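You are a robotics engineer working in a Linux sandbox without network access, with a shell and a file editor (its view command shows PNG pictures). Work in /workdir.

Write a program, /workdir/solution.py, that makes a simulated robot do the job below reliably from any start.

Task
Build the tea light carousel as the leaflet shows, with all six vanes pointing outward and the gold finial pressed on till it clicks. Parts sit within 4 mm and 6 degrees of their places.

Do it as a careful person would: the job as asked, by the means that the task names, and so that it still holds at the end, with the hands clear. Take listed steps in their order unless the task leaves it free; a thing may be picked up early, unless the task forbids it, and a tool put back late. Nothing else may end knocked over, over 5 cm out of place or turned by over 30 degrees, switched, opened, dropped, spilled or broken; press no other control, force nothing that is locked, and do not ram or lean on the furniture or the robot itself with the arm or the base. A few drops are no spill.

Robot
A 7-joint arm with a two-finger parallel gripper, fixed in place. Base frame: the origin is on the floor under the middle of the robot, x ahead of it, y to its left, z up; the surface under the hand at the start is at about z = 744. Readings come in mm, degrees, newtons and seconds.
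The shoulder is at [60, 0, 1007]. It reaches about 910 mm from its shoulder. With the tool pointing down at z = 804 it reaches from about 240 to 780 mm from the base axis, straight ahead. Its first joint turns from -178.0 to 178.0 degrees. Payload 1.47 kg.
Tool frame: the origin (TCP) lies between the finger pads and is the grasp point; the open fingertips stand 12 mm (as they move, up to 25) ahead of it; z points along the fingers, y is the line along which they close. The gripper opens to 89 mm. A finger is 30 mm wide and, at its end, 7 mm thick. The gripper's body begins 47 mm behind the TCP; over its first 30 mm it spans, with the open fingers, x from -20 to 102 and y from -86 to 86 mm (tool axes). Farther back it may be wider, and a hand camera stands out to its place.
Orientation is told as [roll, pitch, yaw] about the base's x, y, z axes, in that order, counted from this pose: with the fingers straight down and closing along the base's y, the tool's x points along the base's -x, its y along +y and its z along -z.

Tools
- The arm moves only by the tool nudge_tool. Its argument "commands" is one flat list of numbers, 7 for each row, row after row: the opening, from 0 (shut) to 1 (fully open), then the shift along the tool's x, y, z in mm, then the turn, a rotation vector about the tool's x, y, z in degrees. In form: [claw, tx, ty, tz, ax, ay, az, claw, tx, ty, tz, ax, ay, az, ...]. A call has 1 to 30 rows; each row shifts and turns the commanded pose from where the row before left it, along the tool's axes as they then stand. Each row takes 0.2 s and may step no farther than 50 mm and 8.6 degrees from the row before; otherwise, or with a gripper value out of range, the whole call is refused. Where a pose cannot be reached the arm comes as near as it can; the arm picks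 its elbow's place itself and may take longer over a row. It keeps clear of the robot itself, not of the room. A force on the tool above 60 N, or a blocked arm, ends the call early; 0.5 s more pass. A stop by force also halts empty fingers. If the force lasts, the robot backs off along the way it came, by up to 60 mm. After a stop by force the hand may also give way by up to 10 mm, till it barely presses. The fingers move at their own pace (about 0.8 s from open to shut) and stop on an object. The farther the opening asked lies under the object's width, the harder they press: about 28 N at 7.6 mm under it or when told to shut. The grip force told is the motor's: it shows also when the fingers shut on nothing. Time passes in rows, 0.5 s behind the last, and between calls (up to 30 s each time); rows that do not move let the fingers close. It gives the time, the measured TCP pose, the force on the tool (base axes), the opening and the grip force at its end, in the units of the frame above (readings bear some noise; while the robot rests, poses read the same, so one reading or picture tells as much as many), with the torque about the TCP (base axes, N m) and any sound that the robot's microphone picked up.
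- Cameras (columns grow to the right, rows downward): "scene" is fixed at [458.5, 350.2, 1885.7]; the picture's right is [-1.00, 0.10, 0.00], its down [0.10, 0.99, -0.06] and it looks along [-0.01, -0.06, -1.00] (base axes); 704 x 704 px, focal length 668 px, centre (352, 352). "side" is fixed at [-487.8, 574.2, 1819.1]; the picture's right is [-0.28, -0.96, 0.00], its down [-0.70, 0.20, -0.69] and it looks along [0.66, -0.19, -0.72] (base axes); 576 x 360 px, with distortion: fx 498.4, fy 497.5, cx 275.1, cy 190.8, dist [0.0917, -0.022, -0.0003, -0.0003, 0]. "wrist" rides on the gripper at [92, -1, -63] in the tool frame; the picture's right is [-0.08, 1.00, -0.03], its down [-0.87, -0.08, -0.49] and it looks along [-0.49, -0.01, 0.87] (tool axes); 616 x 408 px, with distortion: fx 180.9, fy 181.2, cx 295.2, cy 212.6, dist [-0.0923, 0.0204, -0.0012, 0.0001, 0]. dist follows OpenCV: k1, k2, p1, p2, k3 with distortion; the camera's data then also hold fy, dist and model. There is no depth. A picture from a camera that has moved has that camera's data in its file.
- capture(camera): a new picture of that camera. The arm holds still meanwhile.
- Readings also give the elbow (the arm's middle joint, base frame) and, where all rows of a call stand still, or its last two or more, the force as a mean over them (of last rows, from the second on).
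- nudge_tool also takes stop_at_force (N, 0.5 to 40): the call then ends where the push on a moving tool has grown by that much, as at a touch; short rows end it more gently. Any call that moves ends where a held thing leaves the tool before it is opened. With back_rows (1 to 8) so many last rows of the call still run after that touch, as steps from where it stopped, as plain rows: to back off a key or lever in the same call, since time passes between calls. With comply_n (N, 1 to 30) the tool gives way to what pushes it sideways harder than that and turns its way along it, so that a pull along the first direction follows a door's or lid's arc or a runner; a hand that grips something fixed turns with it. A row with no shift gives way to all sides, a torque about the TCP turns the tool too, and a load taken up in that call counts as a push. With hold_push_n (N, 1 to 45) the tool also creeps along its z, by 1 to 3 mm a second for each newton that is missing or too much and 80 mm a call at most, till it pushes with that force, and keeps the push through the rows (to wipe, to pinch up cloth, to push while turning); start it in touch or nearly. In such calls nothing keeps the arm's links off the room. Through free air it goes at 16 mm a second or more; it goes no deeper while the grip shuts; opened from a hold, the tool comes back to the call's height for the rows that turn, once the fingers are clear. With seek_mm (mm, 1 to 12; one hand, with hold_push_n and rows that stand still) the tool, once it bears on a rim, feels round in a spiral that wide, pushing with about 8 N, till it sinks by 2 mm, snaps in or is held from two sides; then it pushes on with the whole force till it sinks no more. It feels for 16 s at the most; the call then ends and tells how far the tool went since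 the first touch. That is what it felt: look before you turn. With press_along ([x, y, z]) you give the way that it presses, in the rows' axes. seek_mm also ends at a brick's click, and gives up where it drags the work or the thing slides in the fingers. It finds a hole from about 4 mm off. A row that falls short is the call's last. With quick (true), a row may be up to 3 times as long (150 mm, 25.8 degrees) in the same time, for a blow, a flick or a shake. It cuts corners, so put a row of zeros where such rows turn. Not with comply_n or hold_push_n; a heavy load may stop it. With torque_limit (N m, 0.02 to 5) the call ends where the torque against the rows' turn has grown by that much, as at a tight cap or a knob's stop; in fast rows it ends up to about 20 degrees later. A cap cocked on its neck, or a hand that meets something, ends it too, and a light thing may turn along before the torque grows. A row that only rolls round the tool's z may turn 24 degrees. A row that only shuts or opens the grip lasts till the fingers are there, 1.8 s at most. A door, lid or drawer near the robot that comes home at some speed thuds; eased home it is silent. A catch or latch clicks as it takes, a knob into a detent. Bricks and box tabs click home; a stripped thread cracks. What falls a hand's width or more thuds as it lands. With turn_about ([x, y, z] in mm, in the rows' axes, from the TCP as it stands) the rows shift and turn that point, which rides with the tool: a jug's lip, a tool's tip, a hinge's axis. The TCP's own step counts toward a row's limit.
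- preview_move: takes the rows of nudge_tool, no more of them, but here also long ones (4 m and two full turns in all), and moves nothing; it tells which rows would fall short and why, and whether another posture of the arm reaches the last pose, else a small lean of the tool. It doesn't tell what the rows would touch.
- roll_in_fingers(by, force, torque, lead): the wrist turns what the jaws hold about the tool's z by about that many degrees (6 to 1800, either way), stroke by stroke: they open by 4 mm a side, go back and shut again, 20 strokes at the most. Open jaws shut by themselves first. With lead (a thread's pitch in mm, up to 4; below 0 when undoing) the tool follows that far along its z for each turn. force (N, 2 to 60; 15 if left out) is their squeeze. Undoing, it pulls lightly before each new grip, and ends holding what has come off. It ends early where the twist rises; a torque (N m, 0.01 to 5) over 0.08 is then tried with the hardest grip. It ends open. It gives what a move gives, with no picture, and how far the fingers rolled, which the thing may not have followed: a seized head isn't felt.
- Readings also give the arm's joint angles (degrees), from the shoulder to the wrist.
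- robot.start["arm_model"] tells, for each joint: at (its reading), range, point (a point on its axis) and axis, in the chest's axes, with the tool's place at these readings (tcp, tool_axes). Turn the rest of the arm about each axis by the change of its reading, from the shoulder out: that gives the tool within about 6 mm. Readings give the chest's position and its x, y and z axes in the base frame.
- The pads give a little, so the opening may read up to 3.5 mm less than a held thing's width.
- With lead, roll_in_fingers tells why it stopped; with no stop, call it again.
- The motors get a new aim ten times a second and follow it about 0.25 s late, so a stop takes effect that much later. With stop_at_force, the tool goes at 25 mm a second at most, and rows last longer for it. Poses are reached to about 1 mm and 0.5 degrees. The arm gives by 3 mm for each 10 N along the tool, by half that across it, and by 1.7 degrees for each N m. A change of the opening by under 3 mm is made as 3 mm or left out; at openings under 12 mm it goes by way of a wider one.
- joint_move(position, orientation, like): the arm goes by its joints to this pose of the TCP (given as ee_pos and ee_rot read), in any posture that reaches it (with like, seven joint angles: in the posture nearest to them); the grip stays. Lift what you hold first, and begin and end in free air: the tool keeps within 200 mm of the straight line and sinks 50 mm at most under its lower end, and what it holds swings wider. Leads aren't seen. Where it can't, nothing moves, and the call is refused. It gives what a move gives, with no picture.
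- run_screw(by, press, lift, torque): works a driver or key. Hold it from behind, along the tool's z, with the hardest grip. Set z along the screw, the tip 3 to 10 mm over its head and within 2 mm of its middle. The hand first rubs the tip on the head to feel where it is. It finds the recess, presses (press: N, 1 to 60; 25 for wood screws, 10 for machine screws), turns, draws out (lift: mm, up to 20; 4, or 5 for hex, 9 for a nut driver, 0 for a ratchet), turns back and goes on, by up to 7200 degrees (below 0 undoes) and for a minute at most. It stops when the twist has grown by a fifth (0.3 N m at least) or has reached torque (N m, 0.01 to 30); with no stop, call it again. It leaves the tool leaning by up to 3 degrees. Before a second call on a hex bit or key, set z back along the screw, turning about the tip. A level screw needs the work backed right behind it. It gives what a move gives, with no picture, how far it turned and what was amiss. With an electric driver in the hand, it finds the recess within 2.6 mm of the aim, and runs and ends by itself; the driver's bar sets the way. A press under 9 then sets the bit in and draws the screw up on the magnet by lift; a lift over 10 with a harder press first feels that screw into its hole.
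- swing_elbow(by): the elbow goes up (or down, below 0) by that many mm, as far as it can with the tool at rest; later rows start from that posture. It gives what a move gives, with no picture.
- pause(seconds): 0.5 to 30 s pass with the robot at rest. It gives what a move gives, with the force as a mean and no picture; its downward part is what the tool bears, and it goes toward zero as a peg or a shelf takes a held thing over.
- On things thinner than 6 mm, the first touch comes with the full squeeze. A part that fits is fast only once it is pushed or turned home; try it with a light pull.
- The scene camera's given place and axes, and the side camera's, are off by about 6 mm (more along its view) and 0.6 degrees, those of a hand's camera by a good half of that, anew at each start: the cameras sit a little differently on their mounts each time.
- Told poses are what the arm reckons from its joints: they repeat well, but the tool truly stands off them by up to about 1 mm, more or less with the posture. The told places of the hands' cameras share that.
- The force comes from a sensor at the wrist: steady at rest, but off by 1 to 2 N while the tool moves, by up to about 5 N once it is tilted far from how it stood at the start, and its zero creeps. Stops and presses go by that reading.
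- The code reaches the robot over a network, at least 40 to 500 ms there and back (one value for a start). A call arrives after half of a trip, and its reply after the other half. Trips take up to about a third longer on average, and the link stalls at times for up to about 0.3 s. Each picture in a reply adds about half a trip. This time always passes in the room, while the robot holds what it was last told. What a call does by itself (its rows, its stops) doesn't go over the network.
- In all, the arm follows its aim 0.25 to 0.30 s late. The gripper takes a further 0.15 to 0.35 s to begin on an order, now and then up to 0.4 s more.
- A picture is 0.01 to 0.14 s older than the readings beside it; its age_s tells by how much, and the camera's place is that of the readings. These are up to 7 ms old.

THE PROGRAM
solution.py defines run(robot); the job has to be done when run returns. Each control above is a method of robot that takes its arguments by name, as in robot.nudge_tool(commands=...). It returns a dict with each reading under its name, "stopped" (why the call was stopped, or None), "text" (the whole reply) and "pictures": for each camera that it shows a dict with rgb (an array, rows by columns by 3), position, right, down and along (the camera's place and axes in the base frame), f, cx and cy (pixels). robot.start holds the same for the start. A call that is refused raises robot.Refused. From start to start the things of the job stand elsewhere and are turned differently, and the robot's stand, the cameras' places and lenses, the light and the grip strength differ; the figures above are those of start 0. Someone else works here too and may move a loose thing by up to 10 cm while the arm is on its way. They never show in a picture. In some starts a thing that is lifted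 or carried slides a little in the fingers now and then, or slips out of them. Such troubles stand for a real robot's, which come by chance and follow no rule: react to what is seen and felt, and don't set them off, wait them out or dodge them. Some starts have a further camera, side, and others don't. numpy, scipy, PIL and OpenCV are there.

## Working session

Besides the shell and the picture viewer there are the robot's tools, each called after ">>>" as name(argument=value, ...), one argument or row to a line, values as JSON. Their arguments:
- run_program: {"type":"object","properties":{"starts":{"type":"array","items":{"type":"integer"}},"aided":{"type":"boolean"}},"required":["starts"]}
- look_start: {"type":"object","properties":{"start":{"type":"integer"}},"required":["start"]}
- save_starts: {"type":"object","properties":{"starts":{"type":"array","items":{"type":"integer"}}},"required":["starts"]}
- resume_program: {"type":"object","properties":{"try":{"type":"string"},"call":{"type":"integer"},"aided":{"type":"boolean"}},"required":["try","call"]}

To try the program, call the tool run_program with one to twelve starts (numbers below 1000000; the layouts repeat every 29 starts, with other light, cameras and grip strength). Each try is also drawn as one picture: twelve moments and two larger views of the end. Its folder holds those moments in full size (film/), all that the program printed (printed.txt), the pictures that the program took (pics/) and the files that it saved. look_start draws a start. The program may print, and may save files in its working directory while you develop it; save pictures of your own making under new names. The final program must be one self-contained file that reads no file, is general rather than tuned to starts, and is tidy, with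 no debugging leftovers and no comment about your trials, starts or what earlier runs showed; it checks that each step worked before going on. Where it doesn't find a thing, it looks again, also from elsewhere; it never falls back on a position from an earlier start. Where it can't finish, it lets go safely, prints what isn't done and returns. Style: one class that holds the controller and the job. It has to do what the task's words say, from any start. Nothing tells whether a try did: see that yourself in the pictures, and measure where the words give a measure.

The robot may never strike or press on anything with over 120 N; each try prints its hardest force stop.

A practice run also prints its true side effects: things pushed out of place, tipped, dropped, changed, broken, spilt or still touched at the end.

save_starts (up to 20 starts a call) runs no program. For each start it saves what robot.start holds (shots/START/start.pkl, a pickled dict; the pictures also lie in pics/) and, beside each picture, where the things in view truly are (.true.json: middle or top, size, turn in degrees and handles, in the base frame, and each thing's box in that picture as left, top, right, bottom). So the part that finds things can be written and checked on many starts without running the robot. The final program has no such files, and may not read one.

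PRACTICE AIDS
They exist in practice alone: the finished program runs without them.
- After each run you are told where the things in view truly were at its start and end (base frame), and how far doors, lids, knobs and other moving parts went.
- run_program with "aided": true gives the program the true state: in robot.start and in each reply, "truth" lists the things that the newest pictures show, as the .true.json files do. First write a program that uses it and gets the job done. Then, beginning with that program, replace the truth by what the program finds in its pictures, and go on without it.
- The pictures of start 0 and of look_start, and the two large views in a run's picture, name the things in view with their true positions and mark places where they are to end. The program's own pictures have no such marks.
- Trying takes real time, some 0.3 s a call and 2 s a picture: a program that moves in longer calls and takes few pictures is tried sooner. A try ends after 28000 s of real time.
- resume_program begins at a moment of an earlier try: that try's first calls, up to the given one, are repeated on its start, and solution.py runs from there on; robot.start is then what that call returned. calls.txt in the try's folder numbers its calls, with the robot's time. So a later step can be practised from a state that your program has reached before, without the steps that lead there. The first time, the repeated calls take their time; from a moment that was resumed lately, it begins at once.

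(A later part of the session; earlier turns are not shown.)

```bash
cd /workdir; cat dev/x dev/w dev/q dev/mk.py dev/ed.py dev/tl.py; cat dev/dbg.py
```

```text
#!/bin/bash
cd /workdir; export OMP_NUM_THREADS=1
python3 -c "exec(open('/workdir/dev/tl.py').read())
$1"
#!/usr/bin/env python3
# w run start from to : prints between call numbers
import sys,re,glob
r,s,a,b=sys.argv[1:5];n=0
for l in open(glob.glob(f'/workdir/runs/{int(r):03d}_start{s}')[0]+'/printed.txt'):
    m=re.match(r'(?:  ! )?(\d+) ',l);n=int(m.group(1)) if m else n
    if int(a)<=n<=int(b) and l.strip() and 'touch []' not in l: print(re.sub(r'^(\d+) \d+s',r'\1',re.sub(' +',' ',l.strip()))[:160])
#!/usr/bin/env python3
# short digest of runs: q [run numbers]
import sys,glob,re
ds=sorted(glob.glob('/workdir/runs/%s*'%(sys.argv[1] if sys.argv[1:] else sorted(glob.glob('/workdir/runs/*'))[-1].split('/')[-1][:3])))
for d in ds:
    print('##',d.split('/')[-1]);part=''
    for l in open(d+'/printed.txt'):
        l=re.sub(r' +',' ',l.rstrip());l=re.sub(r'^(\d+) \d+s',r'\1',l);w=l.split()
        if not w: continue
        nums=[float(x) for x in re.findall(r'-?\d+\.?\d*',l)];k=w[1] if len(w)>1 and w[0].isdigit() else w[0]
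        if k=='=====': part=w[2][:4];continue
        if k=='!' and 'touch []' in l: continue
        if k=='sight' and nums[1]>0.55 or k=='fingers' and 'F' in l or k=='survey' and '{}' in l: continue
        if k=='plan' and w[2]=='True': continue
        if k=='recognise' and 'True' in l and nums[1]>0.6 and abs(nums[5])+abs(nums[6])<16: continue
        if k=='feel' and ('True' in l or abs(nums[3])<3.5): continue
        if k=='inhand' and 'False' in l and max(map(abs,nums[1:7]))<2 and (len(nums)<8 or nums[-1]>0.4): continue
        if k=='inhand' and max(map(abs,nums[1:4]))<1.2 and max(map(abs,nums[4:7]))<5 and (len(nums)<8 or nums[-1]>0.35): continue
        if k=='REFUSED' and 'no way' in l or k=='feel' and part=='fini' and nums[3]<9: continue
        if k=='calibrated': l=l[:45]
        if k=='bearer' and max(map(abs,nums[1:7]))<2.5 and max(nums[9:])>0.5: continue
        if k=='seat' and nums[1]>0.5 and max(map(abs,nums[2:5]))<1.8 and max(map(abs,nums[5:8]))<3.3: continue
        if k=='plan' or k=='calibrated' or k=='!' and 'snap' in l or 'left the fingers' in l: continue
        if k=='seat' and nums[1]>0.4 and max(map(abs,nums[2:5]))<2.2 and max(map(abs,nums[5:8]))<5.5: continue
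        if k=='bearer' and max(map(abs,nums[1:7]))<4 and max(nums[9:])>0.5: continue
        if k=='inhand' and 'True' in l and nums[-1]>0.45: continue
        if k=='feel' and -9<nums[3]<-5: continue
        if k=='recognise' and 'reach' in l: continue
        if k=='!' and 'SIMDROP' in l: print(part,w[1],'DROP',l.split('z ')[1].split()[0],end='; ');continue
        if k=='PUTDOWN': print(part,w[0],'PD',end='; ');continue
        print(part,re.sub(r'stopped in row \d+: the held thing ','',l)[:150])
import sys
def rd(f): return open(f'/workdir/dev/{f}.py').read().rstrip('\n')+'\n'
def prod(): return '\n\n'.join(rd(f) for f in ['head','geom','shapes','kin','view','job1'])+rd('job2')+rd('job3')
if __name__=='__main__':
    if sys.argv[1:]==['final']: text=''.join(l for l in prod().splitlines(True) if not l.endswith('#D\n'))+'\n\ndef run(robot):\n    Carousel(robot).run()\n'
    else: text=prod()+'\n\n'+rd('dbg')+'\n'+'\n'.join(sys.argv[1:])+'\n'
    open('/workdir/solution.py','w').write(text)
def rep(f,a,b,n=1):
    p=f'/workdir/dev/{f}.py';s=open(p).read()
    assert a in s,(f,a[:60]);open(p,'w').write(s.replace(a,b) if n==0 else s.replace(a,b,n))
def meth(f,name,new):
    """replace a def (method or function) by new text"""
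    import re
    p=f'/workdir/dev/{f}.py';s=open(p).read()
    m=re.search(r'^( *)def '+name+r'\(',s,re.M);assert m,name
    e=re.search(r'\n\n+(?= {0,%d}\S)'%len(m.group(1)),s[m.start():])
    end=m.start()+e.start() if e else len(s.rstrip('\n'))
    open(p,'w').write(s[:m.start()]+new.strip('\n')+s[end:])
import sys,pickle,json
sys.path.insert(0,'/workdir/dev')
from mont import mont
import mk
open('/tmp/prod.py','w').write(mk.prod());exec(compile(mk.prod(),'/tmp/prod.py','exec'))
np.set_printoptions(suppress=True,precision=2,linewidth=200)
def rect(v,o,a,b,ra,rb,k=4,grid=10,gain=1):
    A,Bb=np.meshgrid(np.arange(ra[0],ra[1],1/k),np.arange(rb[1],rb[0],-1/k))
    px=v.project(o+A[...,None]*a+Bb[...,None]*b).astype(np.float32)
    im=cv2.remap(v.rgb,px[...,0],px[...,1],cv2.INTER_CUBIC)
    im=(255*(np.clip(im,0,255)/255)**gain).astype(np.uint8)[:,:,::-1].copy()
    for x in range(int(np.ceil(ra[0]/grid))*grid,ra[1],grid):
        for y in range(int(np.ceil(rb[0]/grid))*grid,rb[1],grid):
            cv2.circle(im,(int((x-ra[0])*k),int((rb[1]-y)*k)),1,(255,255,0) if x and y else (255,0,255),-1)
    st=grid*int(np.ceil(35/(grid*k)))
    for x in range(int(np.ceil(ra[0]/st))*st,ra[1],st): cv2.putText(im,str(x),(int((x-ra[0])*k)-8,im.shape[0]-3),0,0.35,(0,255,255))
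    for y in range(int(np.ceil(rb[0]/st))*st,rb[1],st): cv2.putText(im,str(y),(0,int((rb[1]-y)*k)+4),0,0.35,(0,255,255))
    return im
def V(d): return View(list(d['pictures'].values())[0])
import glob
exec(open('/workdir/dev/dbg.py').read())
class Run:
    def __init__(s,n):
        s.d=sorted(glob.glob('/workdir/runs/%03d_start%s'%(n if isinstance(n,tuple) else (n,'*'))))[-1];s.L={}
        with open(s.d+'/log.pkl','rb') as f:
            try:
                while 1: e=pickle.load(f);s.L[e['n']]=e
            except EOFError: pass
        s.start=pickle.load(open(s.d+'/start.pkl','rb'));s.n=0
        s.files=[f for f in sorted(glob.glob(s.d+'/pics/*.png'),key=lambda f:int(f.split('/')[-1].split('_')[0]))][-len(s.L):]
    def at(s,n,when='before',cls=None):
        e=s.L[n];j=(cls or Dbg)(s);j.restore(e[when]);s.n=n
        f=f"{s.d}/pics/{n:03d}_{e['cam']}.png"
        if not os.path.exists(f) or np.abs(np.array(json.load(open(f[:-3]+'json'))['position'])-e['pic']['position']).max()>0.11: f=s.files[list(s.L).index(n)]
        v=View(dict(e['pic'],rgb=cv2.imread(f)[:,:,::-1]));told=v.pose
        v=v.moved(v.pose@U(e['before']['mounts'][e['cam']]));v.told=told;v.robot=[(gripper_shape(round(j.width)),j.tool)]
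        return j,v
def overlay(v,items,c,half,size=460,gain=0.8):
    k=size/(2*half);c=np.array(c,float);M=np.array([[k,0,size/2-k*c[0]],[0,k,size/2-k*c[1]]])
    im=cv2.warpAffine(v.rgb,M,(size,size),flags=cv2.INTER_CUBIC);im=(255*(np.clip(im,0,255)/255)**gain).astype(np.uint8)[:,:,::-1].copy()
    for i,(sh,p) in enumerate(items):
        for q in (v.project(p(sh.edges[sh.seen_edges(p,v,items[:i]+items[i+1:]),0]))@M[:,:2].T+M[:,2]).round().astype(int):
            if (q>=0).all() and (q<size-1).all(): im[q[1],q[0]:q[0]+2]=(255,255,0)
    return im
def show(r,ns,size=400,cols=4,when='after',what=None,mm=None):
    R=Run(r);ims=[]
    for n in ns:
        j,v=R.at(n,when);items=[(t.kind.shape,j.tool@j.in_hand if t is j.held else t.pose) for t in j.things]+v.robot
        T=[t for t in j.things if t.name==what] if what else j.things
        if R.L[n]['cam']=='scene' and not what: c,half=v.size/2,v.size[0]/2
        else:
            pt=(j.tool@j.in_hand).p if j.held and not what else min(T,key=lambda t:np.linalg.norm(t.middle-j.tool([0,0,50]))).middle
            c,half=v.project(pt),min((mm or 55)*v.pixels_per_mm(pt),300)
        im=overlay(v,items,c,half,size);cv2.putText(im,str(n),(3,14),0,0.5,(0,255,255));ims.append(im)
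    cv2.imwrite('/workdir/v/a.png',mont(ims,min(cols,len(ims))))
COL=dict(table=(40,70,40),green=(0,255,0),red=(0,0,255),wood=(255,128,0),brown=(128,0,128),gold=(0,255,255),white=(255,255,255),grey=(90,90,90))
def lab(v): return np.array(list(COL.values()),np.uint8)[np.dstack([v.paints[k] for k in COL]).argmax(2)]
def built(j,upto,tt=0,hb=0,skip=None):
    base=j.the('base');out=azimuth_of(base.pose.p-j.arm.shoulder)
    for name in STEPS:
        for slot in j.free_slots(name):
            if name==upto and (skip is None or slot==skip): continue
            p=j.seat_pose(name,slot)
            if name in('turntable','hub'): p=Pose(p.p,rz(out+(tt if name=='turntable' else hb)))
            t=Thing(j.kinds[name],p);t.bearer,t.slot=j.the(STEPS[name].bearer),slot;j.things.append(t)
        if name==upto: break
def many(specs,size=400,cols=4):
    """specs: (run,start,n,what,mm[,when])"""
    ims=[]
    for r,st,n,what,mm,*w in specs:
        show((r,st),[n],size,what=what,mm=mm,when=w[0] if w else 'after');ims.append(cv2.imread('/workdir/v/a.png'))
    cv2.imwrite('/workdir/v/a.png',mont(ims,min(cols,len(ims))))
def near(specs,size=380,cols=4):
    """specs: (run,start,n,name,mm[,when]): the thing of that name nearest the fingers"""
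    ims=[]
    for r,s,n,name,mm,*w in specs:
        R=Run((r,s));j,v=R.at(n,w[0] if w else 'after');tool=U(R.L[n]['before']['tool']);v.robot=[(gripper_shape(round(R.L[n]['before']['width'])),tool)]
        if j.held: j.held.move_to(tool@j.in_hand)
        t=min(j.all(name),key=lambda t:np.linalg.norm(t.middle-tool([0,0,60]))) if name else None;pt=t.middle if t else tool([0,0,40])
        im=overlay(v,[(x.kind.shape,x.pose) for x in j.things]+v.robot,v.project(pt),min(mm*v.pixels_per_mm(pt),300),size);cv2.putText(im,f'{s} {n}',(3,14),0,0.5,(0,255,255));ims.append(im)
    cv2.imwrite('/workdir/v/a.png',mont(ims,min(cols,len(ims))))
import pickle, time, os, traceback
np.set_printoptions(suppress=True, precision=2, linewidth=200)
TROUBLES = (Trouble,); UPTO = None; TRIES = 18; SKIP = (); DROPS = {}; NEAR = (40, 160); CHANCE = {}; LATE = 0.2; FLIP = {}; FUSE = {}
def P(p): return None if p is None else (p.p, p.R)
def U(p): return None if p is None else Pose(*p)
class Counting:
    def __init__(s, r): s.r, s.n, s.start, s.Refused = r, 0, r.start, r.Refused; s.fuse = None; s.width = 0
    def __getattr__(s, name):
        def f(**k):
            cut = False
            if name == 'nudge_tool' and s.fuse is not None:
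                rows = np.reshape(k['commands'], (-1, 7)); mv = np.cumsum(np.abs(rows[:, 1:]).max(1) > 0.01)
                if mv[-1] > s.fuse:
                    i = int(np.argmax(mv > s.fuse)); rows = np.vstack([rows[:i + 2], rows[[0] * 6] * [1, 0, 0, 0, 0, 0, 0]]); rows[i:i + 4, 0] = min(1, (s.width + 9) / 88.8)
                    rows = rows[:30]; k = dict(commands=rows.ravel().tolist()); s.fuse = None; cut = True
                else: s.fuse -= mv[-1]
            try:
                d = getattr(s.r, name)(**k); s.width = d.get('gripper_width', s.width)
                if cut: d['stopped'] = 'SIMDROP z %.0f' % (d['ee_pos'][2] - 744)
            except s.Refused as e: print('  REFUSED', s.n, name, str(e)[:200]); raise
            s.n += 1
            if name == 'joint_move' and np.abs(np.array(k['position']) - d['ee_pos']).max() > 3: print('  JM', s.n, np.array(k['position']), np.array(k['orientation']), np.array(k['like']), d['text'][:400].replace('\n', ' | '))
            if name == 'capture': s.pic = d['pictures'][k['camera']]
            else:
                snd = [l for l in d['text'].split('\n') if 'sound' in l or 'heard' in l or 'click' in l]
                if d['stopped'] or snd: print('  !', s.n, (d['stopped'] or '').replace('the force on the tool changed by as much as was asked', 'touch').split('; the commanded')[0], snd, d['ft_force'])
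            return d
        return f
class Dbg(Carousel):
    log = []
    def report(s, *a): print(s.robot.n, '%.0fs' % s.reply['time'], *[round(float(x), 3 if abs(x - 0.96) < 0.05 else 2) if isinstance(x, float) else x for x in a])
    def state(s):
        T = s.things
        return dict(scale=s.scale, level=s.level, table=s.table, mounts={k: P(v) for k, v in s.mounts.items()}, camera=P(s.camera), aim=P(s.aim), opening=s.opening,
            things=[(t.name, P(t.pose), t.seen_close, T.index(t.bearer) if t.bearer else None, t.slot) for t in T], in_hand=P(s.in_hand), held=T.index(s.held) if s.held else None,
            grasp=s.grasp and (P(s.grasp[0]), *s.grasp[1:6]), tool=P(s.tool), width=s.width, joints=s.joints)
    def restore(s, d):
        s.scale, s.level, s.table, s.opening = d['scale'], d['level'], d['table'], d['opening']
        s.mounts = {k: U(v) for k, v in d['mounts'].items()}; s.camera, s.aim, s.in_hand = U(d['camera']), U(d['aim']), U(d['in_hand'])
        s.kinds = make_kinds(s.scale); s.things = [Thing(s.kinds[n], U(p)) for n, p, *_ in d['things']]
        for t, (_, _, c, b, sl) in zip(s.things, d['things']):
            t.seen_close, t.slot = c, sl
            if b is not None: t.bearer = s.things[b]; t.bearer.riders.append(t)
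        s.held = None if d['held'] is None else s.things[d['held']]
        s.grasp = d['grasp'] and Grasp(U(d['grasp'][0]), *d['grasp'][1:])
        s.tool, s.width, s.joints = U(d['tool']), d['width'], d['joints']
    pending = None
    def flush(s):
        if s.pending:
            s.pending['after'] = s.state()
            with open('log.pkl', 'ab') as f: pickle.dump(s.pending, f)
        s.pending = None
    def look(s, camera='wrist'):
        s.flush(); v = super().look(camera)
        s.pending = dict(n=s.robot.n, cam=camera, pic={k: x for k, x in s.robot.pic.items() if k != 'rgb'}, before=s.state(), by=traceback.extract_stack()[-2].name)
        return v
    def follow(s, path, **o):
        s.flush()
        if s.drop and s.held:
            d = [np.hypot(*((p @ s.in_hand)(s.held.kind.shape.middle) - s.the('base').pose.p)[:2]) for p in path]
            if min(d) < s.drop:
                k = int(np.argmax(np.array(d) < s.drop)); s.drop = 0; super().follow(path[:k + 1]); was = s.opening
                s.opening = s.width + 8; super().follow([s.aim]); s.opening = was; super().follow([s.aim]); s.report('SIMDROP', d[k], s.aim.p[2] - s.level)
                return False
        return super().follow(path, **o)
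    drop = 0; placed = Counter()
    def place(s):
        s.placed[s.held.name] += 1
        if s.placed[s.held.name] in DROPS.get(s.held.name, ()): s.drop = np.random.default_rng(int(s.level * 100) + s.robot.n).uniform(*NEAR)
        return super().place()
    rng = None
    def pick(s, t, *a):
        s.rng = s.rng or np.random.default_rng(int(s.level * 1e4)); s.arm_drop = t is not s.flip and s.rng.random() < CHANCE.get(t.name, CHANCE.get('', 0)) / (1 + 4 * s.failures)
        return super().pick(t, *a)
    arm_drop = False
    def let_go(s, *a): s.robot.fuse = None; return super().let_go(*a)
    def insert(s, *a): s.robot.fuse = None; return super().insert(*a)
    def recover(s): s.robot.fuse = None; s.arm_drop = False; return super().recover()
    def turn_bearer(s, *a): s.report('TURN', *a); return super().turn_bearer(*a)
    def lookouts(s, *a):
        if s.drop: s.drop = 1e3
        return super().lookouts(*a)
    def feel(s, *l, **o):
        r = super().feel(*l, **o); s.report('  feel', r, 'off', s.tool.p - l[-1][0].p, 'F', s.reply['ft_force']); return r
    def set_fingers(s, o):
        super().set_fingers(o); s.report('  fingers', float(o), s.width, s.reply['grip_force'], 'F', s.reply['ft_force'])
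    def travel(s, goal):
        super().travel(goal); q = s.arm.solve(goal.p, goal.R)[0][0]
        if np.abs(s.joints - q)[3:].max() > 25: s.report('  travel', s.joints.round(), 'planned', q.round())
    def free_slots(s, name): return [] if name in SKIP else super().free_slots(name)
    def recognise(s, t, v, **k):
        p = t.pose; r = super().recognise(t, v, **k)
        if not k or not r: s.report('  recognise', t.name, k, r, float(s.score), t.pose.p.round(), t.pose.p - p.p, float(t.pose.R[2, 2]))
        return r
    def look_at_hold(s):
        p, h = s.in_hand, s.hold; s.gain = ()
        if s.arm_drop: s.arm_drop = False; s.robot.fuse = int(s.rng.uniform(30, 55) if s.rng.random() < LATE else s.rng.uniform(*FUSE.get(s.held.name, (3, 30))))
        try: return super().look_at_hold()
        finally:
            r = bool(h) and s.hold is not h
            if r or apart(p, s.in_hand)[0] > 0.5 or apart(p, s.in_hand)[1] > 1 or s.gain and s.gain[1] < 0.45: s.report('  inhand', r, s.in_hand.p - p.p, turn_of(s.in_hand.R @ p.R.T), *s.gain)
    def measure_bearer(s, b, *a, **k):
        p = b.pose
        try: return super().measure_bearer(b, *a, **k)
        finally: s.report('  bearer', b.pose.p - p.p, turn_of(b.pose.R @ p.R.T), 'tilt', b.pose.R[:2, 2] * 57.3, s.gain)
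    def plan_picking(s, t, *a, **k):
        t0 = time.process_time(); c, g = (np.inf, None) if t is s.flip and a[0] else super().plan_picking(t, *a, **k)
        R = g and (t.pose @ g.pose).R
        s.report('  plan', *a, float(c), *(('az %.0f' % azimuth_of(R[:, 0]), 'z', R[:, 2], 'gc %.1f' % g.cost, 'SWING %.0f' % np.linalg.norm(turn_of(g.swing.R)) if g.swing else '') if g else ()), 'cpu %.1f' % (time.process_time() - t0)); return c, g
    def calibrate(s):
        super().calibrate(); s.report('calibrated', s.scale, s.level, s.the('base').pose.p, azimuth_of(s.the('base').pose.R[:, 0]), *[np.r_[m.p, turn_of(m.R)] for m in s.mounts.values()])
    def sight_base(s, *a):
        r = super().sight_base(*a); s.report('  sight', r.support, r.pose.p, turn_of(r.pose.R)); return r
    def build_in(s, name):
        s.report('=====', name)
        if name == UPTO: raise SystemExit
        return super().build_in(name)
    def push_clear(s, t): s.report('DRAG', t.pose.p); return super().push_clear(t)
    def put_down(s):
        s.report('PUTDOWN'); t = s.held; side = t is s.flip and int(s.level * 1000) % 3 == 0
        if side: s.ways_to_put_down = lambda k: Carousel.ways_to_put_down(k)[-1:]
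        try: super().put_down()
        except Trouble as e: print('   pd:', e); raise
        if t is s.flip:
            s.flip = None; s.report('FLIPPED', side); s.__dict__.pop('ways_to_put_down', None); s.things.remove(t); raise Trouble('test')
    flip = None
    def approach(s, t, *a):
        if FLIP.pop(t.name, 0): s.flip = t
        return super().approach(t, *a)
    def which_way_up(s, k, p, v):
        r = super().which_way_up(k, p, v)
        if s.flip: r = r @ resting(2 * k.shape.middle[2], 180)
        elif apart(r, p)[1] > 90: s.report('OTHERWAY', k.name, float(r.R[2, 2]))
        return r
    def count_as_built(s, t):
        r = super().count_as_built(t); by = traceback.extract_stack()[-2].name
        if r != (by == 'check_seat'): s.report('ADOPT', by, r)
        return r
    def survey(s, *a):
        super().survey(*a); s.report('survey', {k.name: k.count - len(s.all(k.name)) for k in s.kinds.values() if k.count != len(s.all(k.name))})
def run(robot):
    pickle.dump(dict(robot.start), open('start.pkl', 'wb')); j = Dbg(Counting(robot)); t0 = time.time()
    try: j.run()
    except (Exception, SystemExit): traceback.print_exc(limit=-3, file=__import__('sys').stdout)
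    j.flush(); print('END', j.next_step() and j.next_step()[0], 'cpu', round(time.process_time()), 'real', round(time.time() - t0)); print(' \n' * 1500)
```

```bash
cd /workdir; cat dev/view.py; dev/w 37 91 835 870
```

```text
def sample(image, pixels):
    """Bilinear values of an image at pixels of any array shape."""
    flat = np.asarray(pixels, np.float32).reshape(-1, 2)
    padded = np.zeros((-(-max(len(flat), 1) // 1024) * 1024, 2), np.float32)
    padded[:len(flat)] = flat
    values = cv2.remap(image, padded.reshape(-1, 1024, 2), None, cv2.INTER_LINEAR, borderMode=cv2.BORDER_REPLICATE)
    return values.reshape(len(padded), -1)[:len(flat)].reshape(np.shape(pixels)[:-1] + image.shape[2:])


def crop(image, corner, size):
    """A window of an image, with zeros beyond its border."""
    shift = np.array([[1, 0, -corner[0]], [0, 1, -corner[1]]], float)
    return cv2.warpAffine(image, shift, (int(size[0]), int(size[1])), flags=cv2.INTER_NEAREST)


def grown(mask, by):
    return cv2.dilate(mask.astype(np.uint8), cv2.getStructuringElement(cv2.MORPH_ELLIPSE, (2 * by + 1,) * 2)) > 0


class View:
    """One picture with its camera; the columns of R are right, down and along."""

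    def __init__(self, picture):
        self.rgb = np.asarray(picture["rgb"], np.float32)
        self.size = np.array(self.rgb.shape[1::-1])
        self.at = np.array(picture["position"], float)
        self.R = Rotation.from_matrix(np.stack([picture[k] for k in ("right", "down", "along")], 1)).as_matrix()
        self.f = np.array([picture["f"], picture.get("fy", picture["f"])], float)
        self.centre = np.array([picture["cx"], picture["cy"]], float) - 0.5
        self.dist = np.array(picture.get("dist", np.zeros(5)), float)
        radii = np.linspace(0, 3, 301)
        bent = radii * (1 + radii**2 * (self.dist[0] + radii**2 * (self.dist[1] + radii**2 * self.dist[4])))
        sound = np.cumprod((np.gradient(bent, radii) > 0.3) & (bent < 0.9 * self.size.max() / self.f[0])) > 0
        self.widest = radii[sound][-1]
        self.robot = []

    def moved(self, pose):
        other = copy.copy(self)
        other.at, other.R = pose.p, pose.R
        return other

    @property
    def pose(self):
        return Pose(self.at, self.R)

    def behind(self, blockers):
        """The same picture with more that stands in the way."""
        other = copy.copy(self)
        other.robot = [*self.robot, *blockers]
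        return other

    def within(self, frame):
        """The same picture with everything told in another frame."""
        other = self.moved(frame.inv() @ self.pose)
        other.robot = [(shape, frame.inv() @ pose) for shape, pose in self.robot]
        return other

    def project(self, points):
        c = (points - self.at) @ self.R
        depth = np.maximum(c[..., 2], np.hypot(c[..., 0], c[..., 1]) / 6 + 1e-6)
        x, y = c[..., 0] / depth, c[..., 1] / depth
        k1, k2, p1, p2, k3 = self.dist
        r2 = np.minimum(x * x + y * y, self.widest**2)
        k = 1 + r2 * (k1 + r2 * (k2 + r2 * k3))
        bent = np.stack([x * k + 2 * p1 * x * y + p2 * (r2 + 2 * x * x),
                         y * k + p1 * (r2 + 2 * y * y) + 2 * p2 * x * y], -1)
        return bent * self.f + self.centre

    def rays(self, pixels):
        bent = ((np.asarray(pixels, float) - self.centre) / self.f).reshape(-1, 1, 2)
        xy = cv2.undistortPointsIter(bent, np.eye(3), self.dist, None, None, (cv2.TERM_CRITERIA_COUNT, 20, 0))[:, 0]
        return unit(np.c_[xy, np.ones(len(xy))] @ self.R.T)

    def on_level(self, pixels, z):
        """Where the pixels' rays come down to a height; far away for those that do not."""
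        rays = self.rays(pixels)
        return self.at + rays * (abs(self.at[2] - z) / np.maximum(-rays[:, 2:], 1e-3))

    def shows(self, points, border=4):
        pixels = self.project(points)
        ahead = (points - self.at) @ self.R[:, 2] > 8
        return ahead & ((pixels >= border) & (pixels < self.size - 1 - border)).all(-1)

    def pixels_per_mm(self, point):
        return self.f[0] / max((point - self.at) @ self.R[:, 2], 40)

    @cached_property
    def paints(self):
        """For each colour class, how likely each pixel is of it. A sheen on gold or brown counts with it."""
        logs = np.log(cv2.GaussianBlur(self.rgb, (0, 0), 0.7) + 4)
        tones = np.dstack([logs[..., 0] - logs[..., 1], logs[..., 2] - logs[..., 1], logs[..., 1]])
        some = tones[::3, ::3].reshape(-1, 3)
        green = some[(some[:, 0] + 0.35 * some[:, 1] < -0.11) & (some[:, 1] > -0.55) & (some[:, 2] > 3.4)]
        tones -= np.median(green, 0) if len(green) > 200 else np.array([-0.18, -0.25, 4.45], np.float32)
        odds = {}
        for name, mean, spread in PAINTS:
            away = (((tones - np.float32(mean)) / np.float32(spread)) ** 2).sum(2)
            odds[name] = odds.get(name, 0) + (1 + away / 12) ** -7.5 / np.float32(np.prod(spread))
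        odds["white"] += 1e3 * (self.rgb.min(2) > 232)
        total = sum(odds.values()) + 1e-12
        paints = {name: odd / total for name, odd in odds.items()}
        near_gold = np.minimum(1, 4 * cv2.GaussianBlur(paints["gold"], (0, 0), 2.5))
        near_brown = np.minimum(1, 4 * cv2.GaussianBlur(paints["brown"], (0, 0), 6))
        paints["brown"] += (paints["wood"] + paints["white"]) * near_brown * np.clip((0.5 - tones[..., 2]) / 0.15, 0, 1)
        paints["gold"], paints["wood"] = paints["gold"] + paints["wood"] * near_gold, paints["wood"] + 0.7 * paints["gold"]
        return paints

    def painted(self, paint):
        """The picture with nothing in it but one colour's patches."""
        other = copy.copy(self)
        other.rgb = np.dstack([200 * (self.paints[paint] > 0.3)] * 3).astype(np.float32)
        other.rgb = cv2.GaussianBlur(cv2.morphologyEx(other.rgb, cv2.MORPH_CLOSE, np.ones((9, 9))), (0, 0), 1)
        return other

    def table_mask(self):
        felt = cv2.morphologyEx((self.paints["table"] > 0.5).astype(np.uint8), cv2.MORPH_OPEN, np.ones((9, 9)))
        _, labels, stats, _ = cv2.connectedComponentsWithStats(felt)
        areas, mask = stats[1:, cv2.CC_STAT_AREA], np.zeros_like(felt)
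        if len(areas):
            large = np.isin(labels, 1 + np.flatnonzero(areas > 0.1 * areas.max()))
            cv2.fillConvexPoly(mask, cv2.convexHull(cv2.findNonZero(large.astype(np.uint8))), 1)
        return mask > 0

    def balls_mask(self, centres, radii):
        mask = np.zeros(self.size[::-1], np.uint8)
        for centre, radius in zip(centres, radii):
            cv2.circle(mask, self.project(centre).astype(int).tolist(), int(radius * self.pixels_per_mm(centre)), 1, -1)
        return mask > 0

    def outline(self, bodies, pose, pad=0):
        """The mask of convex bodies, given by their points, and the pixel of its corner."""
        hulls = [np.clip(self.project(pose(points)), -200, self.size + 200) for points in bodies]
        corner = np.floor(np.vstack(hulls).min(0)).astype(int) - pad
        size = np.ceil(np.vstack(hulls).max(0)).astype(int) + pad + 1 - corner
        fine = np.zeros(3 * size[::-1], np.uint8)
        for hull in hulls:
            cv2.fillConvexPoly(fine, cv2.convexHull(np.round(3 * (hull - corner) + 1).astype(np.int32)), 1)
        return fine[1::3, 1::3] > 0, corner

    def covered_by(self, solids, pose, grow):
        bodies = [np.vstack([solid.corners, solid.edges[::5, 0]]) for solid in solids]
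        bodies = [points[unit(pose(points) - self.at) @ self.R[:, 2] > 0.15] for points in bodies]
        if not any(map(len, bodies)):
            return np.zeros(self.size[::-1], bool)
        mask, corner = self.outline(filter(len, bodies), pose, grow)
        return crop(grown(mask, grow).astype(np.uint8), -corner, self.size) > 0

    def gripper_mask(self, grow):
        shape, pose = self.robot[0]
        return self.covered_by(shape.solids, pose, grow)

    def share(self, kind, pose, hidden, paint=None):
        """The share of a thing's outline that has its colour, or another; nan where the place does not show."""
        mask, corner = self.outline(kind.face(pose), pose)
        shown = mask & (crop((~hidden).astype(np.uint8), corner, mask.shape[::-1]) > 0)
        painted = crop(self.paints[paint or kind.paint], corner, mask.shape[::-1])
        return painted[shown].mean() if shown.sum() > 0.5 * mask.sum() else np.nan

    def lacks(self, thing, hidden, least):
        """Whether a thing has left its place: a part's colour is missing there, or the table shows in another's."""
        if thing.name in STEPS:
            return self.share(thing.kind, thing.pose, hidden) < least
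        return 1 - self.share(thing.kind, thing.pose, hidden, "table") < least + 0.2

    def is_plain(self, solid, pose):
        """Whether the picture is smooth where a small body ought to show; None if that is out of sight."""
        logs = np.log(self.rgb.mean(2) + 4)
        detail = np.abs(cv2.GaussianBlur(logs, (0, 0), 0.9) - cv2.GaussianBlur(logs, (0, 0), 2.0))
        mask = self.covered_by([solid], pose, 0)
        shown = mask & ~self.gripper_mask(4)
        return detail[shown].max() < 0.033 if shown.sum() > 0.9 * mask.sum() else None

    def slide(self, kind, pose, likeness, reach):
        """Slides a thing on its level to where its colour fills its outline best; gives the score too."""
        middle = pose(np.vstack(kind.face(pose)).mean(0))
        zoom = self.pixels_per_mm(middle)
        rim, reach = int(np.clip(4 * zoom, 2, 6)), int(np.ceil(reach * zoom))
        mask, corner = self.outline(kind.face(pose), pose, rim)
        ring = grown(mask, rim) & ~mask
        kernel = (mask / max(mask.sum(), 1) - 0.7 * ring / max(ring.sum(), 1)).astype(np.float32)
        window = crop(likeness, corner - reach, np.array(mask.shape[::-1]) + 2 * reach)
        _, score, _, best = cv2.minMaxLoc(cv2.matchTemplate(window, kernel, cv2.TM_CCORR))
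        pixel = self.project(middle)
        before, after = self.on_level([pixel, pixel + best - reach], middle[2])
        return score, pose.shifted((after - before) * [1, 1, 0])

    def match_edges(self, points, tangents, reach):
        """For model edge points: the picture's nearest edge as an offset along a normal, a weight, a polarity."""
        pixels = self.project(points)
        along = unit(self.project(points + 0.2 * tangents) - pixels)
        across = along[:, ::-1] * [1, -1]
        span = np.ceil(2 * reach + 1.5)
        steps = np.arange(-span, span + 0.1, 0.5)
        grid = (pixels[:, None, None] + steps[:, None, None] * across[:, None, None]
                + np.array([-1.0, 0, 1])[:, None] * along[:, None, None])
        colours = sample(self.rgb, grid).mean(2)
        change = colours[:, 2:] - colours[:, :-2]
        grey = change.mean(2)
        slope = np.sqrt(grey**2 + 2 * ((change - grey[..., None]) ** 2).sum(2))
        steps, before, here, after = steps[2:-2], slope[:, :-2], slope[:, 1:-1], slope[:, 2:]
        merit = np.where((here >= before) & (here > after), here / (here + 15), 0) * np.exp(-0.5 * (steps / reach) ** 2)
        peak = np.arange(len(points)), merit.argmax(1)
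        a, b, c = before[peak], here[peak], after[peak]
        offset = steps[peak[1]] + 0.25 * np.clip((c - a) / np.maximum(2 * b - a - c, 1e-6), -1, 1)
        weight = np.clip((b - 3) / 9, 0, 1) * (merit[peak] > 0)
        pairs = cKDTree(pixels).query_pairs(4.0, output_type="ndarray")
        i, j = pairs.T
        apart = np.abs(((pixels[i] - pixels[j]) * across[i]).sum(1))
        alone = np.ones(len(points))
        alone[pairs[(np.abs((along[i] * along[j]).sum(1)) > 0.9) & (apart > 0.8) & (apart < 2.8)]] = 0.3
        return offset, across, weight, alone, grey[:, 1:-1][peak] / np.maximum(b, 1e-6)

    def edge_motion(self, points, across, pivot):
        """Pixels that edge points move along their normals for a twist of their body."""
        pixels = self.project(points)
        pull = np.stack([((self.project(points + 0.01 * e) - pixels) * across).sum(1) / 0.01 for e in np.eye(3)], 1)
        return np.hstack([pull, np.radians(np.cross(points - pivot, pull))])

    def best_turn(self, kind, pose, blockers, shape=None):
        """The turn of a round thing about its axis at which its holes, pegs, rings or, in its shape, riders show."""
        shape, period, scores = shape or kind.shape, 360 if shape else kind.period, []
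        angles = np.arange(-period / 2, period / 2, 2.5)
        for turned in (pose @ Pose(R=rz(angle)) for angle in angles):
            index = shape.seen_edges(turned, self, [*self.robot, *blockers], shape.paints != kind.paint)
            if len(index) < 12:
                scores.append(0)
                continue
            offset, _, weight, _, _ = self.match_edges(turned(shape.edges[index, 0]), shape.edges[index, 1] @ turned.R.T, 1.5)
            scores.append((weight * np.exp(-((offset / 1.5) ** 2))).sum() / (len(index) + 10))
        return pose @ Pose(R=rz(angles[np.argmax(scores - np.abs(angles) / 5000)]))

    def search(self, kind, likeness, level):
        """Scored poses for a kind of thing at the patches of its colour, the best for each patch and way of lying."""
        count, labels, stats, middles = cv2.connectedComponentsWithStats((likeness > 0.5).astype(np.uint8))
        found = []
        for stat, middle in zip(stats[1:], middles[1:]):
            for rest in kind.rests if stat[cv2.CC_STAT_AREA] >= 12 else ():
                centre = rest(max(kind.face(rest), key=lambda points: np.ptp(points, axis=0).sum()).mean(0))
                spot = self.on_level([middle], level + centre[2])[0]
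                if np.linalg.norm(spot - self.at) > 2500:
                    continue

                def lying(yaw):
                    return Pose(spot, rz(yaw)) @ rest.shifted(-centre)

                if not 0.3 < stat[cv2.CC_STAT_AREA] / max(self.outline(kind.face(rest), lying(0))[0].sum(), 1) < 5:
                    continue
                yaws = kind.yaws(rest, spot)
                tries = [self.slide(kind, lying(yaw), likeness, 4 + 0.4 * kind.shape.radius) for yaw in yaws]
                pose = best(tries)[1]
                pivot = pose(kind.shape.middle)
                turns = [Pose(pivot, rz(a)) @ pose.shifted(-pivot) for a in ([0] if len(yaws) == 1 else range(-6, 7, 2))]
                found.append(best(self.slide(kind, p, likeness, 8) for p in turns))
        return found


def fit(views, shape, pose, spread, blockers=(), prior=None, reaches=(3, 2, 1.5, 1, 1)):
    """Lays a shape's edges on those in the pictures.

    spread is how far each twist may stray from the prior, or a matrix whose columns are such twists.
    The support is the share of the edges that the pictures bear out; supports tells it for each."""
    prior, stiffness = prior or pose, 25 * np.eye(7)
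    spread = np.diag(spread) if np.ndim(spread) == 1 else spread
    stiffness[:6, :6] = np.linalg.inv(spread @ spread.T)
    for step, reach in enumerate(reaches):
        if step % 2 == 0:
            seen = [shape.seen_edges(pose, view, [*view.robot, *blockers]) for view in views]
        information = stiffness.copy()
        pull = -stiffness @ np.r_[pose.p - prior.p, turn_of(pose.R @ prior.R.T), 0]
        borne, expected = np.zeros(len(views)), np.full(len(views), 5.0)
        for number, (view, index) in enumerate(zip(views, seen)):
            if len(index) < 12:
                continue
            points = pose(shape.edges[index, 0])
            offset, across, weight, alone, polarity = view.match_edges(points, shape.edges[index, 1] @ pose.R.T, reach)
            borne[number] = (alone * weight * np.exp(-((offset / 0.8) ** 2))).sum()
            expected[number] += alone.sum()
            weight = alone * weight / (1 + (offset / (0.6 * reach)) ** 2) ** 2
            weight *= 4 * min(1, 80 / max(weight.sum(), 1))
            J = np.c_[view.edge_motion(points, across, pose.p), polarity]
            information += J.T @ (J * weight[:, None])
            pull += J.T @ (weight * offset)
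        pose = pose.twisted(np.linalg.solve(information, pull)[:6])
    return Fit(pose, borne.sum() / expected.sum(), borne / expected, np.linalg.inv(information)[:6, :6])
841 recognise vane {} True 0.88 [540. 377. 768.] [ 0.06 -0.71 -0.01] 0.86
841 plan True 21.33 az -177 z [ 0.16 -0.51 -0.85] gc 2.5 cpu 0.8
844 feel True off [-0.09 0.15 0.04] F [-1.5, -0.7, 0.0]
845 fingers 0.0 11.2 27.7 F [-1.3, -0.8, 0.3]
853 inhand False [-0.03 0.06 -0. ] [ 0.02 -0.06 -0.07] [-0.38 0.06] 0.3
855 inhand True [1.91 0.06 2.18] [ 0.27 0.58 -0.08] [-0.35 0.1 ] 0.45
855 bearer [ 1.66 -1.45 -1.45] [ 1.27 1.12 -12.37] tilt [ 1.2 -0.81] [0.48 0.5 ]
857 feel False off [ 0.45 0.41 28.43] F [-1.6, 0.2, 1.2]
vane (2 to go): the vane met something over its seat.
858 feel True off [ 0.25 -0.73 -0.4 ] F [-1.2, -0.8, 0.0]
858 PUTDOWN
863 feel False off [-0.7 -0.97 63.74] F [-1.4, -1.2, 0.1]
864 fingers 44.64 44.8 0.1 F [-1.3, -1.0, 0.5]
869 survey {}
869 ===== vane
869 plan True 14.04 az 33 z [ 0.08 -0.41 -0.91] gc 2.0 cpu 0.7
```

```bash
cd /workdir; cat dev/shapes.py; grep -n "class Thing" -A40 dev/geom.py dev/shapes.py | head -5
```

```text
def ball_profile(radius, z):
    return [(max(radius * np.cos(a), 0.05), z + radius * np.sin(a)) for a in np.radians(np.arange(-90, 91, 15))]


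def resting(z=0.0, pitch=0.0, roll=0.0):
    return Pose([0, 0, z], ry(pitch) @ rx(roll))


class Kind:
    """One sort of thing: its shape, its main colour and the ways in which it can lie, or lean on something.

    period is the turn about its own z that leaves it unchanged, 0 for any turn."""

    def __init__(self, name, scale, parts, paint, count=1, period=0, rests=(resting(),), face=None):
        self.name, self.paint, self.count, self.period = name, paint, count, period
        self.shape = Shape(parts, scale)
        self.rests = [Pose(rest.p * scale, rest.R) for rest in rests]
        slants = product((-15, 30), (-30, 150)) if name == "vane" else product((20, 45, 70), [0])
        self.slants = [self.grounded(resting(0, pitch, roll)) for pitch, roll in slants]
        painted = Shape(face, scale).solids if face else [s for s in self.shape.solids if s.paint == paint]
        self.patches = [np.vstack([s.corners, s.edges[::7, 0]]) for s in painted]

    def face(self, pose):
        """The convex patches, as points, that show the thing's colour. A tea light is bright only where it faces up."""
        if self.name != "tea light":
            return self.patches
        heights = self.shape.corners @ (np.sign(pose.R[2, 2]) * UP if abs(pose.R[2, 2]) > 0.4 else pose.R[2])
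        return [self.shape.corners[heights > heights.max() - 2.5]]

    def grounded(self, pose):
        return pose.raised(-pose(self.shape.corners)[:, 2].min())

    def centred(self, rest):
        """A way of lying, with the thing's middle over the origin."""
        return rest.shifted(-rest(self.shape.middle) * [1, 1, 0])

    def yaws(self, rest, spot):
        """The turns that are worth trying for one that lies at a spot."""
        if self.name == "leaflet":
            return azimuth_of(spot) + np.arange(-70, 71, 10)
        if rest.R[2, 2] < 0.9999:
            return np.arange(0, 360, 10)
        return [0] if self.name in ROUND else np.arange(0, self.period, 10)


def make_kinds(scale):
    """The kit and the things around it, in mm for a base of 224 mm."""
    quarters = toward(np.arange(0, 360, 90))
    base = [lathe([(112, 0), (112, 16.5), (109.3, 19.7)], "red"),
            lathe([(9, 19.7), (9, SOCKET_TOP)], "gold"), round_hole(5.95, SOCKET_TOP)]
    for at in RING_ORBIT * quarters:
        base += [lathe([(23.05, 19.7), (23.05, 24.5)], "gold", at), round_hole(20.6, 24.5, at)]
    spindle = [lathe([(3, -SPINDLE_FOOT), (4, 2 - SPINDLE_FOOT), (4, 0)], "gold"), lathe([(12, 0), (12, COLLAR_TOP)], "wood"),
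               lathe([(7, COLLAR_TOP), (7, SHAFT_TOP - 2), (6, SHAFT_TOP)], "wood", pitch=3),
               lathe([(3.9, SHAFT_TOP), (3.9, PIN_TOP - 2), (2.9, PIN_TOP)], "gold")]
    turntable = [lathe([(48.9, 0), (48.9, DISC_TOP)], "white"), lathe([(13, DISC_TOP), (13, 27.7)], "white"),
                 round_hole(7.5, 27.7)]
    turntable += [lathe([(2.9, DISC_TOP), (2.9, PEG_TOP - 1), (2.3, PEG_TOP)], "wood", at)
                  for at in PEG_ORBIT * quarters]
    tree = [lathe([(10.95, 0), (10.95, 16)], "wood"), lathe([(10.65, 16), (6, 29.7)], "green"),
            lathe([(8.9, 29.7), (3.95, 43.7)], "green"), lathe([(6.8, 43.7), (0.6, 58)], "green")]
    hub = [lathe([(28.5, 0), (28.5, HUB_TOP)], "red")]
    hub += [square_hole(HOLE_ORBIT, half, z).placed(Pose(R=rz(a)))
            for a in range(0, 360, 60) for half, z in ((4.65, HUB_TOP), (3.5, HUB_TOP - 1.3))]
    finial = [lathe([(9.95, 0), (9.95, 24), (5.4, 26.8)], "gold"), lathe(ball_profile(BALL_RADIUS, FINIAL_TOP - BALL_RADIUS), "gold")]
    square = np.array([(-1, -1, 0), (1, -1, 0), (1, 1, 0), (-1, 1, 0)])
    blade = [(31.4, -9), (88.1, -22.8), (100, -14.9), (100, 14.9), (88.1, 22.8), (31.4, 9)]
    vane = [box((-4.9, 37.1), (-5.4, 5.4), (-STEM_HALF, STEM_HALF), "wood"),
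            Solid([half * square - z * UP for half, z in ((2.3, VANE_PEG), (3, VANE_PEG - 1), (3, STEM_HALF))], "wood"),
            prism(blade, -1, 1, "wood").placed(Pose(R=rx(30)))]
    leaflet, sheet = ([Solid([[(0, y, 0), (156, y, 257), (x, y, z)] for y in (-212, 212)], "white", pitch=10)]
                      for x, z in ((290, 0), (157, 256)))
    kinds = [
        Kind("leaflet", 1.0, leaflet, "white", period=360, face=sheet),
        Kind("base", scale, base, "red", period=90),
        Kind("rack", scale, [box((-150, 150), (-22, 22), (-13, 13), "brown", pitch=4)], "brown", period=180,
             rests=(resting(13), resting(22, roll=90))),
        Kind("block", scale, [box((-35.5, 35.5), (-35.5, 35.5), (0, BLOCK_TOP), "brown")], "brown", period=90),
        Kind("turntable", scale, turntable, "white", period=90),
        Kind("hub", scale, hub, "red", period=60, rests=(resting(), resting(28.5, 90))),
        Kind("spindle", scale, spindle, "wood", rests=(resting(BLOCK_TOP), resting(12.2, 92.1))),
        Kind("vane", scale, vane, "wood", 6, 360,
             (resting(18.6, 10, -29), resting(16.6, 7.4, -41), resting(32, 2), resting(6.5, -7.4, -80),
              resting(7.2, 0, 165.3), resting(7.7, 0, 133))),
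        Kind("tea light", scale, [lathe([(18.95, 0), (18.95, 15.4)], "white")], "white", 4,
             rests=(resting(), resting(18.95, 90))),
        Kind("tree", scale, tree, "green", 4, rests=(resting(), resting(13.1, 98.4))),
        Kind("finial", scale, finial, "gold", rests=(resting(9.95, 90), resting())),
    ]
    return {kind.name: kind for kind in kinds}


def tip_ahead(opening):
    """How far the fingertips stand ahead of the TCP; they swing on 55 mm links."""
    return np.sqrt(55**2 - (opening / 2 - 9) ** 2) - 29.9


@lru_cache(maxsize=None)
def gripper_shape(opening):
    """Fingers, links and body in the tool frame."""
    half, tip = opening / 2, tip_ahead(opening)
    swing = np.arcsin((half - 9) / 55) + np.radians(26.5)
    inner = [(half + 1, tip - 41), (half + 15, tip - 41), (half + 16, tip - 50), (27, -77), (13, -77)]
    outer = [(half + 15, tip - 42), (half + 31, tip - 56), (35 + 58 * np.sin(swing), 58 * np.cos(swing) - 91), (38, -96)]
    parts = []
    for side in (1, -1):
        parts += [box((-15, 15), (side * half, side * (half + 6.5)), (tip - 41, tip), "pad"),
                  box((-8, 8), (side * (half + 6), side * (half + 13)), (tip - 44, tip - 12), "grey")]
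        parts += [Solid([[(x, side * y, z) for y, z in outline] for x in (-width, width)], "grey")
                  for outline, width in ((inner, 15), (outer, 7))]
    parts.append(Solid([[(-x, -52, z), (x, -52, z), (x, 52, z), (-x, 52, z)] for x, z in ((21, -45), (38, -150))], "white"))
    parts.append(box((-56, -28), (-27, 27), (-122, -80), "grey"))
    return Shape(parts)


def skin(solids, pitch=7.0):
    """Points all over the surfaces of convex bodies."""
    points = []
    for solid in solids:
        spans = [np.arange(lo + 0.5, hi, pitch) for lo, hi in zip(solid.corners.min(0), solid.corners.max(0))]
        grid = np.stack(np.meshgrid(*spans), -1).reshape(-1, 3)
        depth = grid @ solid.normals.T - solid.offsets
        nearest, depth = depth.argmax(1), depth.max(1)
        shell = (depth < 0) & (depth > -pitch)
        creases = solid.edges[(solid.edges[:, 2] * solid.edges[:, 3]).sum(1) < 0.82, 0]
        points += [(grid - depth[:, None] * solid.normals[nearest])[shell], solid.corners, creases[::3]]
    return np.vstack(points)


def round_grasps(name, scale, upright):
    """Grasps across a round part whose axis has that upward share, with the tool leaning in the part's x-z plane.

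    Those off the middle of the pads, or less deep, only serve to fetch the part from a tight spot."""
    radius, low, along, play = {"tea light": (18.95, 5.6, 13, 12), "spindle": (7, 114, 100, 14),
                                "turntable": (13, 7.6, 16, 12), "tree": (10.95, 2.8, 7, 10),
                                "hub": (28.5, 3.5, 13, 10), "finial": (9.95, 6, 10, 10)}[name]
    width, grasps, lying, inverted = 2 * radius * scale, [], abs(upright) < 0.7, upright <= -0.7
    leans = ((45, 53, 61, 75, 90, 105, 120) if lying else (52, 58, 64) if inverted else (34, 40) if name == "turntable"
             else (0, 10, 18, 26, 34))
    for lean, (aside, back) in product(sorted({*leans, *np.negative(leans)}), ((0, 0), (10, 0), (-10, 0), (0, 4.5))):
        R, usual = hand(0, lean), not (aside or back)
        reach, sink = 15 * np.abs(R[[0, 2], 0])
        if lying:
            tip = [np.sign(lean) * max(reach + 2.2 - width / 2, -9), 0, along * scale]
        else:
            beyond = 9 if inverted else 0 if aside else 1 if name == "turntable" else 5
            tip = [-np.sign(lean) * beyond, 0, low * scale + sink]
        short = max(1.2 * (name == "tea light"), 1.8 + sink - tip[2])
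        pose = Pose(tip, R) @ Pose([aside, 0, -tip_ahead(width) - min(back, radius - 5.5)])
        grasps.append(Grasp(resting(HUB_TOP * scale, 180) @ pose if inverted else pose, width, width + (play if usual else 7), short,
                            (100 / lean if inverted else lean / 45) ** 2 + 0.2 * (lean < 0) + 5 * (not usual), usual and abs(lean) < 65 and not inverted))
    return grasps


def vane_grasps(shape):
    """Grasps on a vane's stem or peg that miss the rest of it.

    The firm ones lie on the stem's flats, from above. From below, only those that lean far can turn the vane over."""
    stem, peg, blade = skin(shape.solids[:1], 1.0), skin(shape.solids[1:2], 1.0), skin(shape.solids[2:], 2.0)
    neck, grasps = blade[:, 0].min(), []
    ways = [*product((0, 180), (0, 6, 12), range(-40, 41, 10), (-1, 0.5, 2, 3.5), [neck - 17.5]),
            *product((0, 180), (20, 30, 42), range(-30, 31, 10), (2, 3.5, 5, 6.5), (neck - 17.5, neck - 13)),
            *product((0, 180), (52, 62, 70, 80), range(-30, 31, 10), (-0.5, 1, 2.5, 4, 5.5), (neck - 17.5, neck - 11.5)),
            *product([0], (180, 187), (-48, -55, -62), range(-13, -7), [neck - 10]),
            *product((0, 180), [180], range(-30, 31, 15), range(-6, 3, 2), [neck - 17.5]),
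            *product((90, 270), range(135, 226, 15), [0], (-7.5, -9), [0])]
    for side, roll, lean, depth, along in ways:
        part, rest, askew = (peg, stem, 0) if side % 180 else (stem, np.vstack([peg, blade]), abs(wrap(roll, 90)))
        tip = Pose(R=rx(roll)) @ Pose([along, 0, -depth], hand(side, lean))
        part, rest = tip.inv()(part), tip.inv()(rest)
        width, slack = np.ptp(part[:, 1]), 1.5 if askew > 15 else 0
        held = part[(np.abs(part[:, 0]) < 15) & (part[:, 2] < -2.2 * slack), 1]
        area = min((held > width / 2 - 1.5).sum(), (held < 1.5 - width / 2).sum())
        in_the_way = (np.abs(rest[:, 0]) < 16.5) & (rest[:, 2] < 0.5) & (np.abs(rest[:, 1]) > width / 2 + slack)
        if area > (45 if slack else 28) and not in_the_way.any():
            cost = 300 / area + 0.06 * askew + (lean / 35) ** 2 + (side > 0) + 20 * (roll > 90 and lean > -45)
            firm = roll < 15 and area > 90
            grasps.append(Grasp(tip @ Pose(-tip_ahead(width) * UP), width, width + 7, 0, cost, firm))
    return grasps


def swinging_grasps(shape, pose):
    """Grasps with level jaws aslant across a lying vane's stem, for where the hand cannot come in line with it."""
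    points, spot, grasps = pose(shape.edges[:, 0]), pose([7, 0, 0]), []

    def span(tip):
        x, y, z = tip.inv()(points).T
        return np.percentile(y[(np.abs(x) < 17) & (z < 1)], [0, 100])

    for side, swing, lean, deepest in product((0, 180), range(-45, 46, 15), range(-45, 46, 15), (3, 6)):
        sin, cos = abs(np.sin(np.radians(lean))), np.cos(np.radians(lean))
        depth = np.clip(spot[2] - points[:, 2].min() - 2, 3, deepest + 12 * sin)
        inward = min(depth / max(2 * sin, 1e-6), 15)
        in_line, aslant = (Pose(spot, hand(azimuth_of(pose.R[:, 0]) + side + turned, lean))
                           @ Pose([np.sign(lean) * (inward - 15), 0, (depth - inward * sin) / cos]) for turned in (0, swing))
        in_line, aslant = (tip @ Pose([0, span(tip).mean(), 0]) for tip in (in_line, aslant))
        width, opening = np.ptp(span(in_line)), np.ptp(span(aslant)) + 8
        if opening < 72:
            grasps.append(Grasp(pose.inv() @ aslant @ Pose(-tip_ahead(width) * UP), width, opening, 0,
                                28 - deepest + abs(swing) / 10 + (lean / 35) ** 2, False, pose.inv() @ aslant @ in_line.inv() @ pose))
    return grasps


def squared(vane):
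    """A vane's pose in the tool frame once the pads have turned its stem flat between them."""
    flat, pivot = np.abs(vane.R[1]).argmax(), vane([14, 0, 0])
    swing = np.cross(vane.R[:, flat] * np.sign(vane.R[1, flat]), [0, 1, 0])
    return Pose(pivot * [1, 0, 1], turn(unit(swing) * np.degrees(np.arcsin(np.linalg.norm(swing))))) @ vane.shifted(-pivot)


class Thing:
    """A thing on the table. Once built in, it has a bearer and a slot on it."""

    def __init__(self, kind, pose):
        self.kind, self.name = kind, kind.name
        self.seen_close = False
        self.bearer = self.slot = None
        self.riders = []
        self.pose = pose
        self.move_to(pose)

    def move_to(self, pose):
        """Takes the riders along, and notes the room that the thing and all that is under it take up."""
        for rider in self.riders:
            rider.move_to(pose @ self.pose.inv() @ rider.pose)
        self.pose, self.middle, self.columns = pose, pose(self.kind.shape.middle), []
        for solid in self.kind.shape.solids:
            corners = pose(solid.corners)
            corners = np.vstack([corners, corners - 400 * UP])
            faces = np.unique(ConvexHull(corners).equations.round(5), axis=0)
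            self.columns.append((corners.min(0), corners.max(0), faces))

    def with_riders(self):
        """The shape of the thing together with what sits on it."""
        riders = [solid.placed(self.pose.inv() @ rider.pose) for rider in self.riders for solid in rider.kind.shape.solids]
        return Shape(self.kind.shape.parts + riders, span=self.kind.shape.radius + 20)

    def distance(self, points, margins, far):
        """The least distance of points, each less its margin, as long as it is under far."""
        near = np.hypot(*(points - self.middle)[:, :2].T) < self.kind.shape.radius + margins + far
        points, margins, least = points[near], margins[near], far
        for low, high, faces in self.columns if near.any() else ():
            outside = np.maximum(low - points, points - high).max(1)
            near = outside < margins + least
            if near.any():
                gaps = np.maximum((points[near] @ faces[:, :3].T + faces[:, 3]).max(1), outside[near])
                least = min(least, (gaps - margins[near]).min())
        return least
dev/shapes.py:211:class Thing:
dev/shapes.py-212-    """A thing on the table. Once built in, it has a bearer and a slot on it."""
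dev/shapes.py-213-
dev/shapes.py-214-    def __init__(self, kind, pose):
dev/shapes.py-215-        self.kind, self.name = kind, kind.name
```

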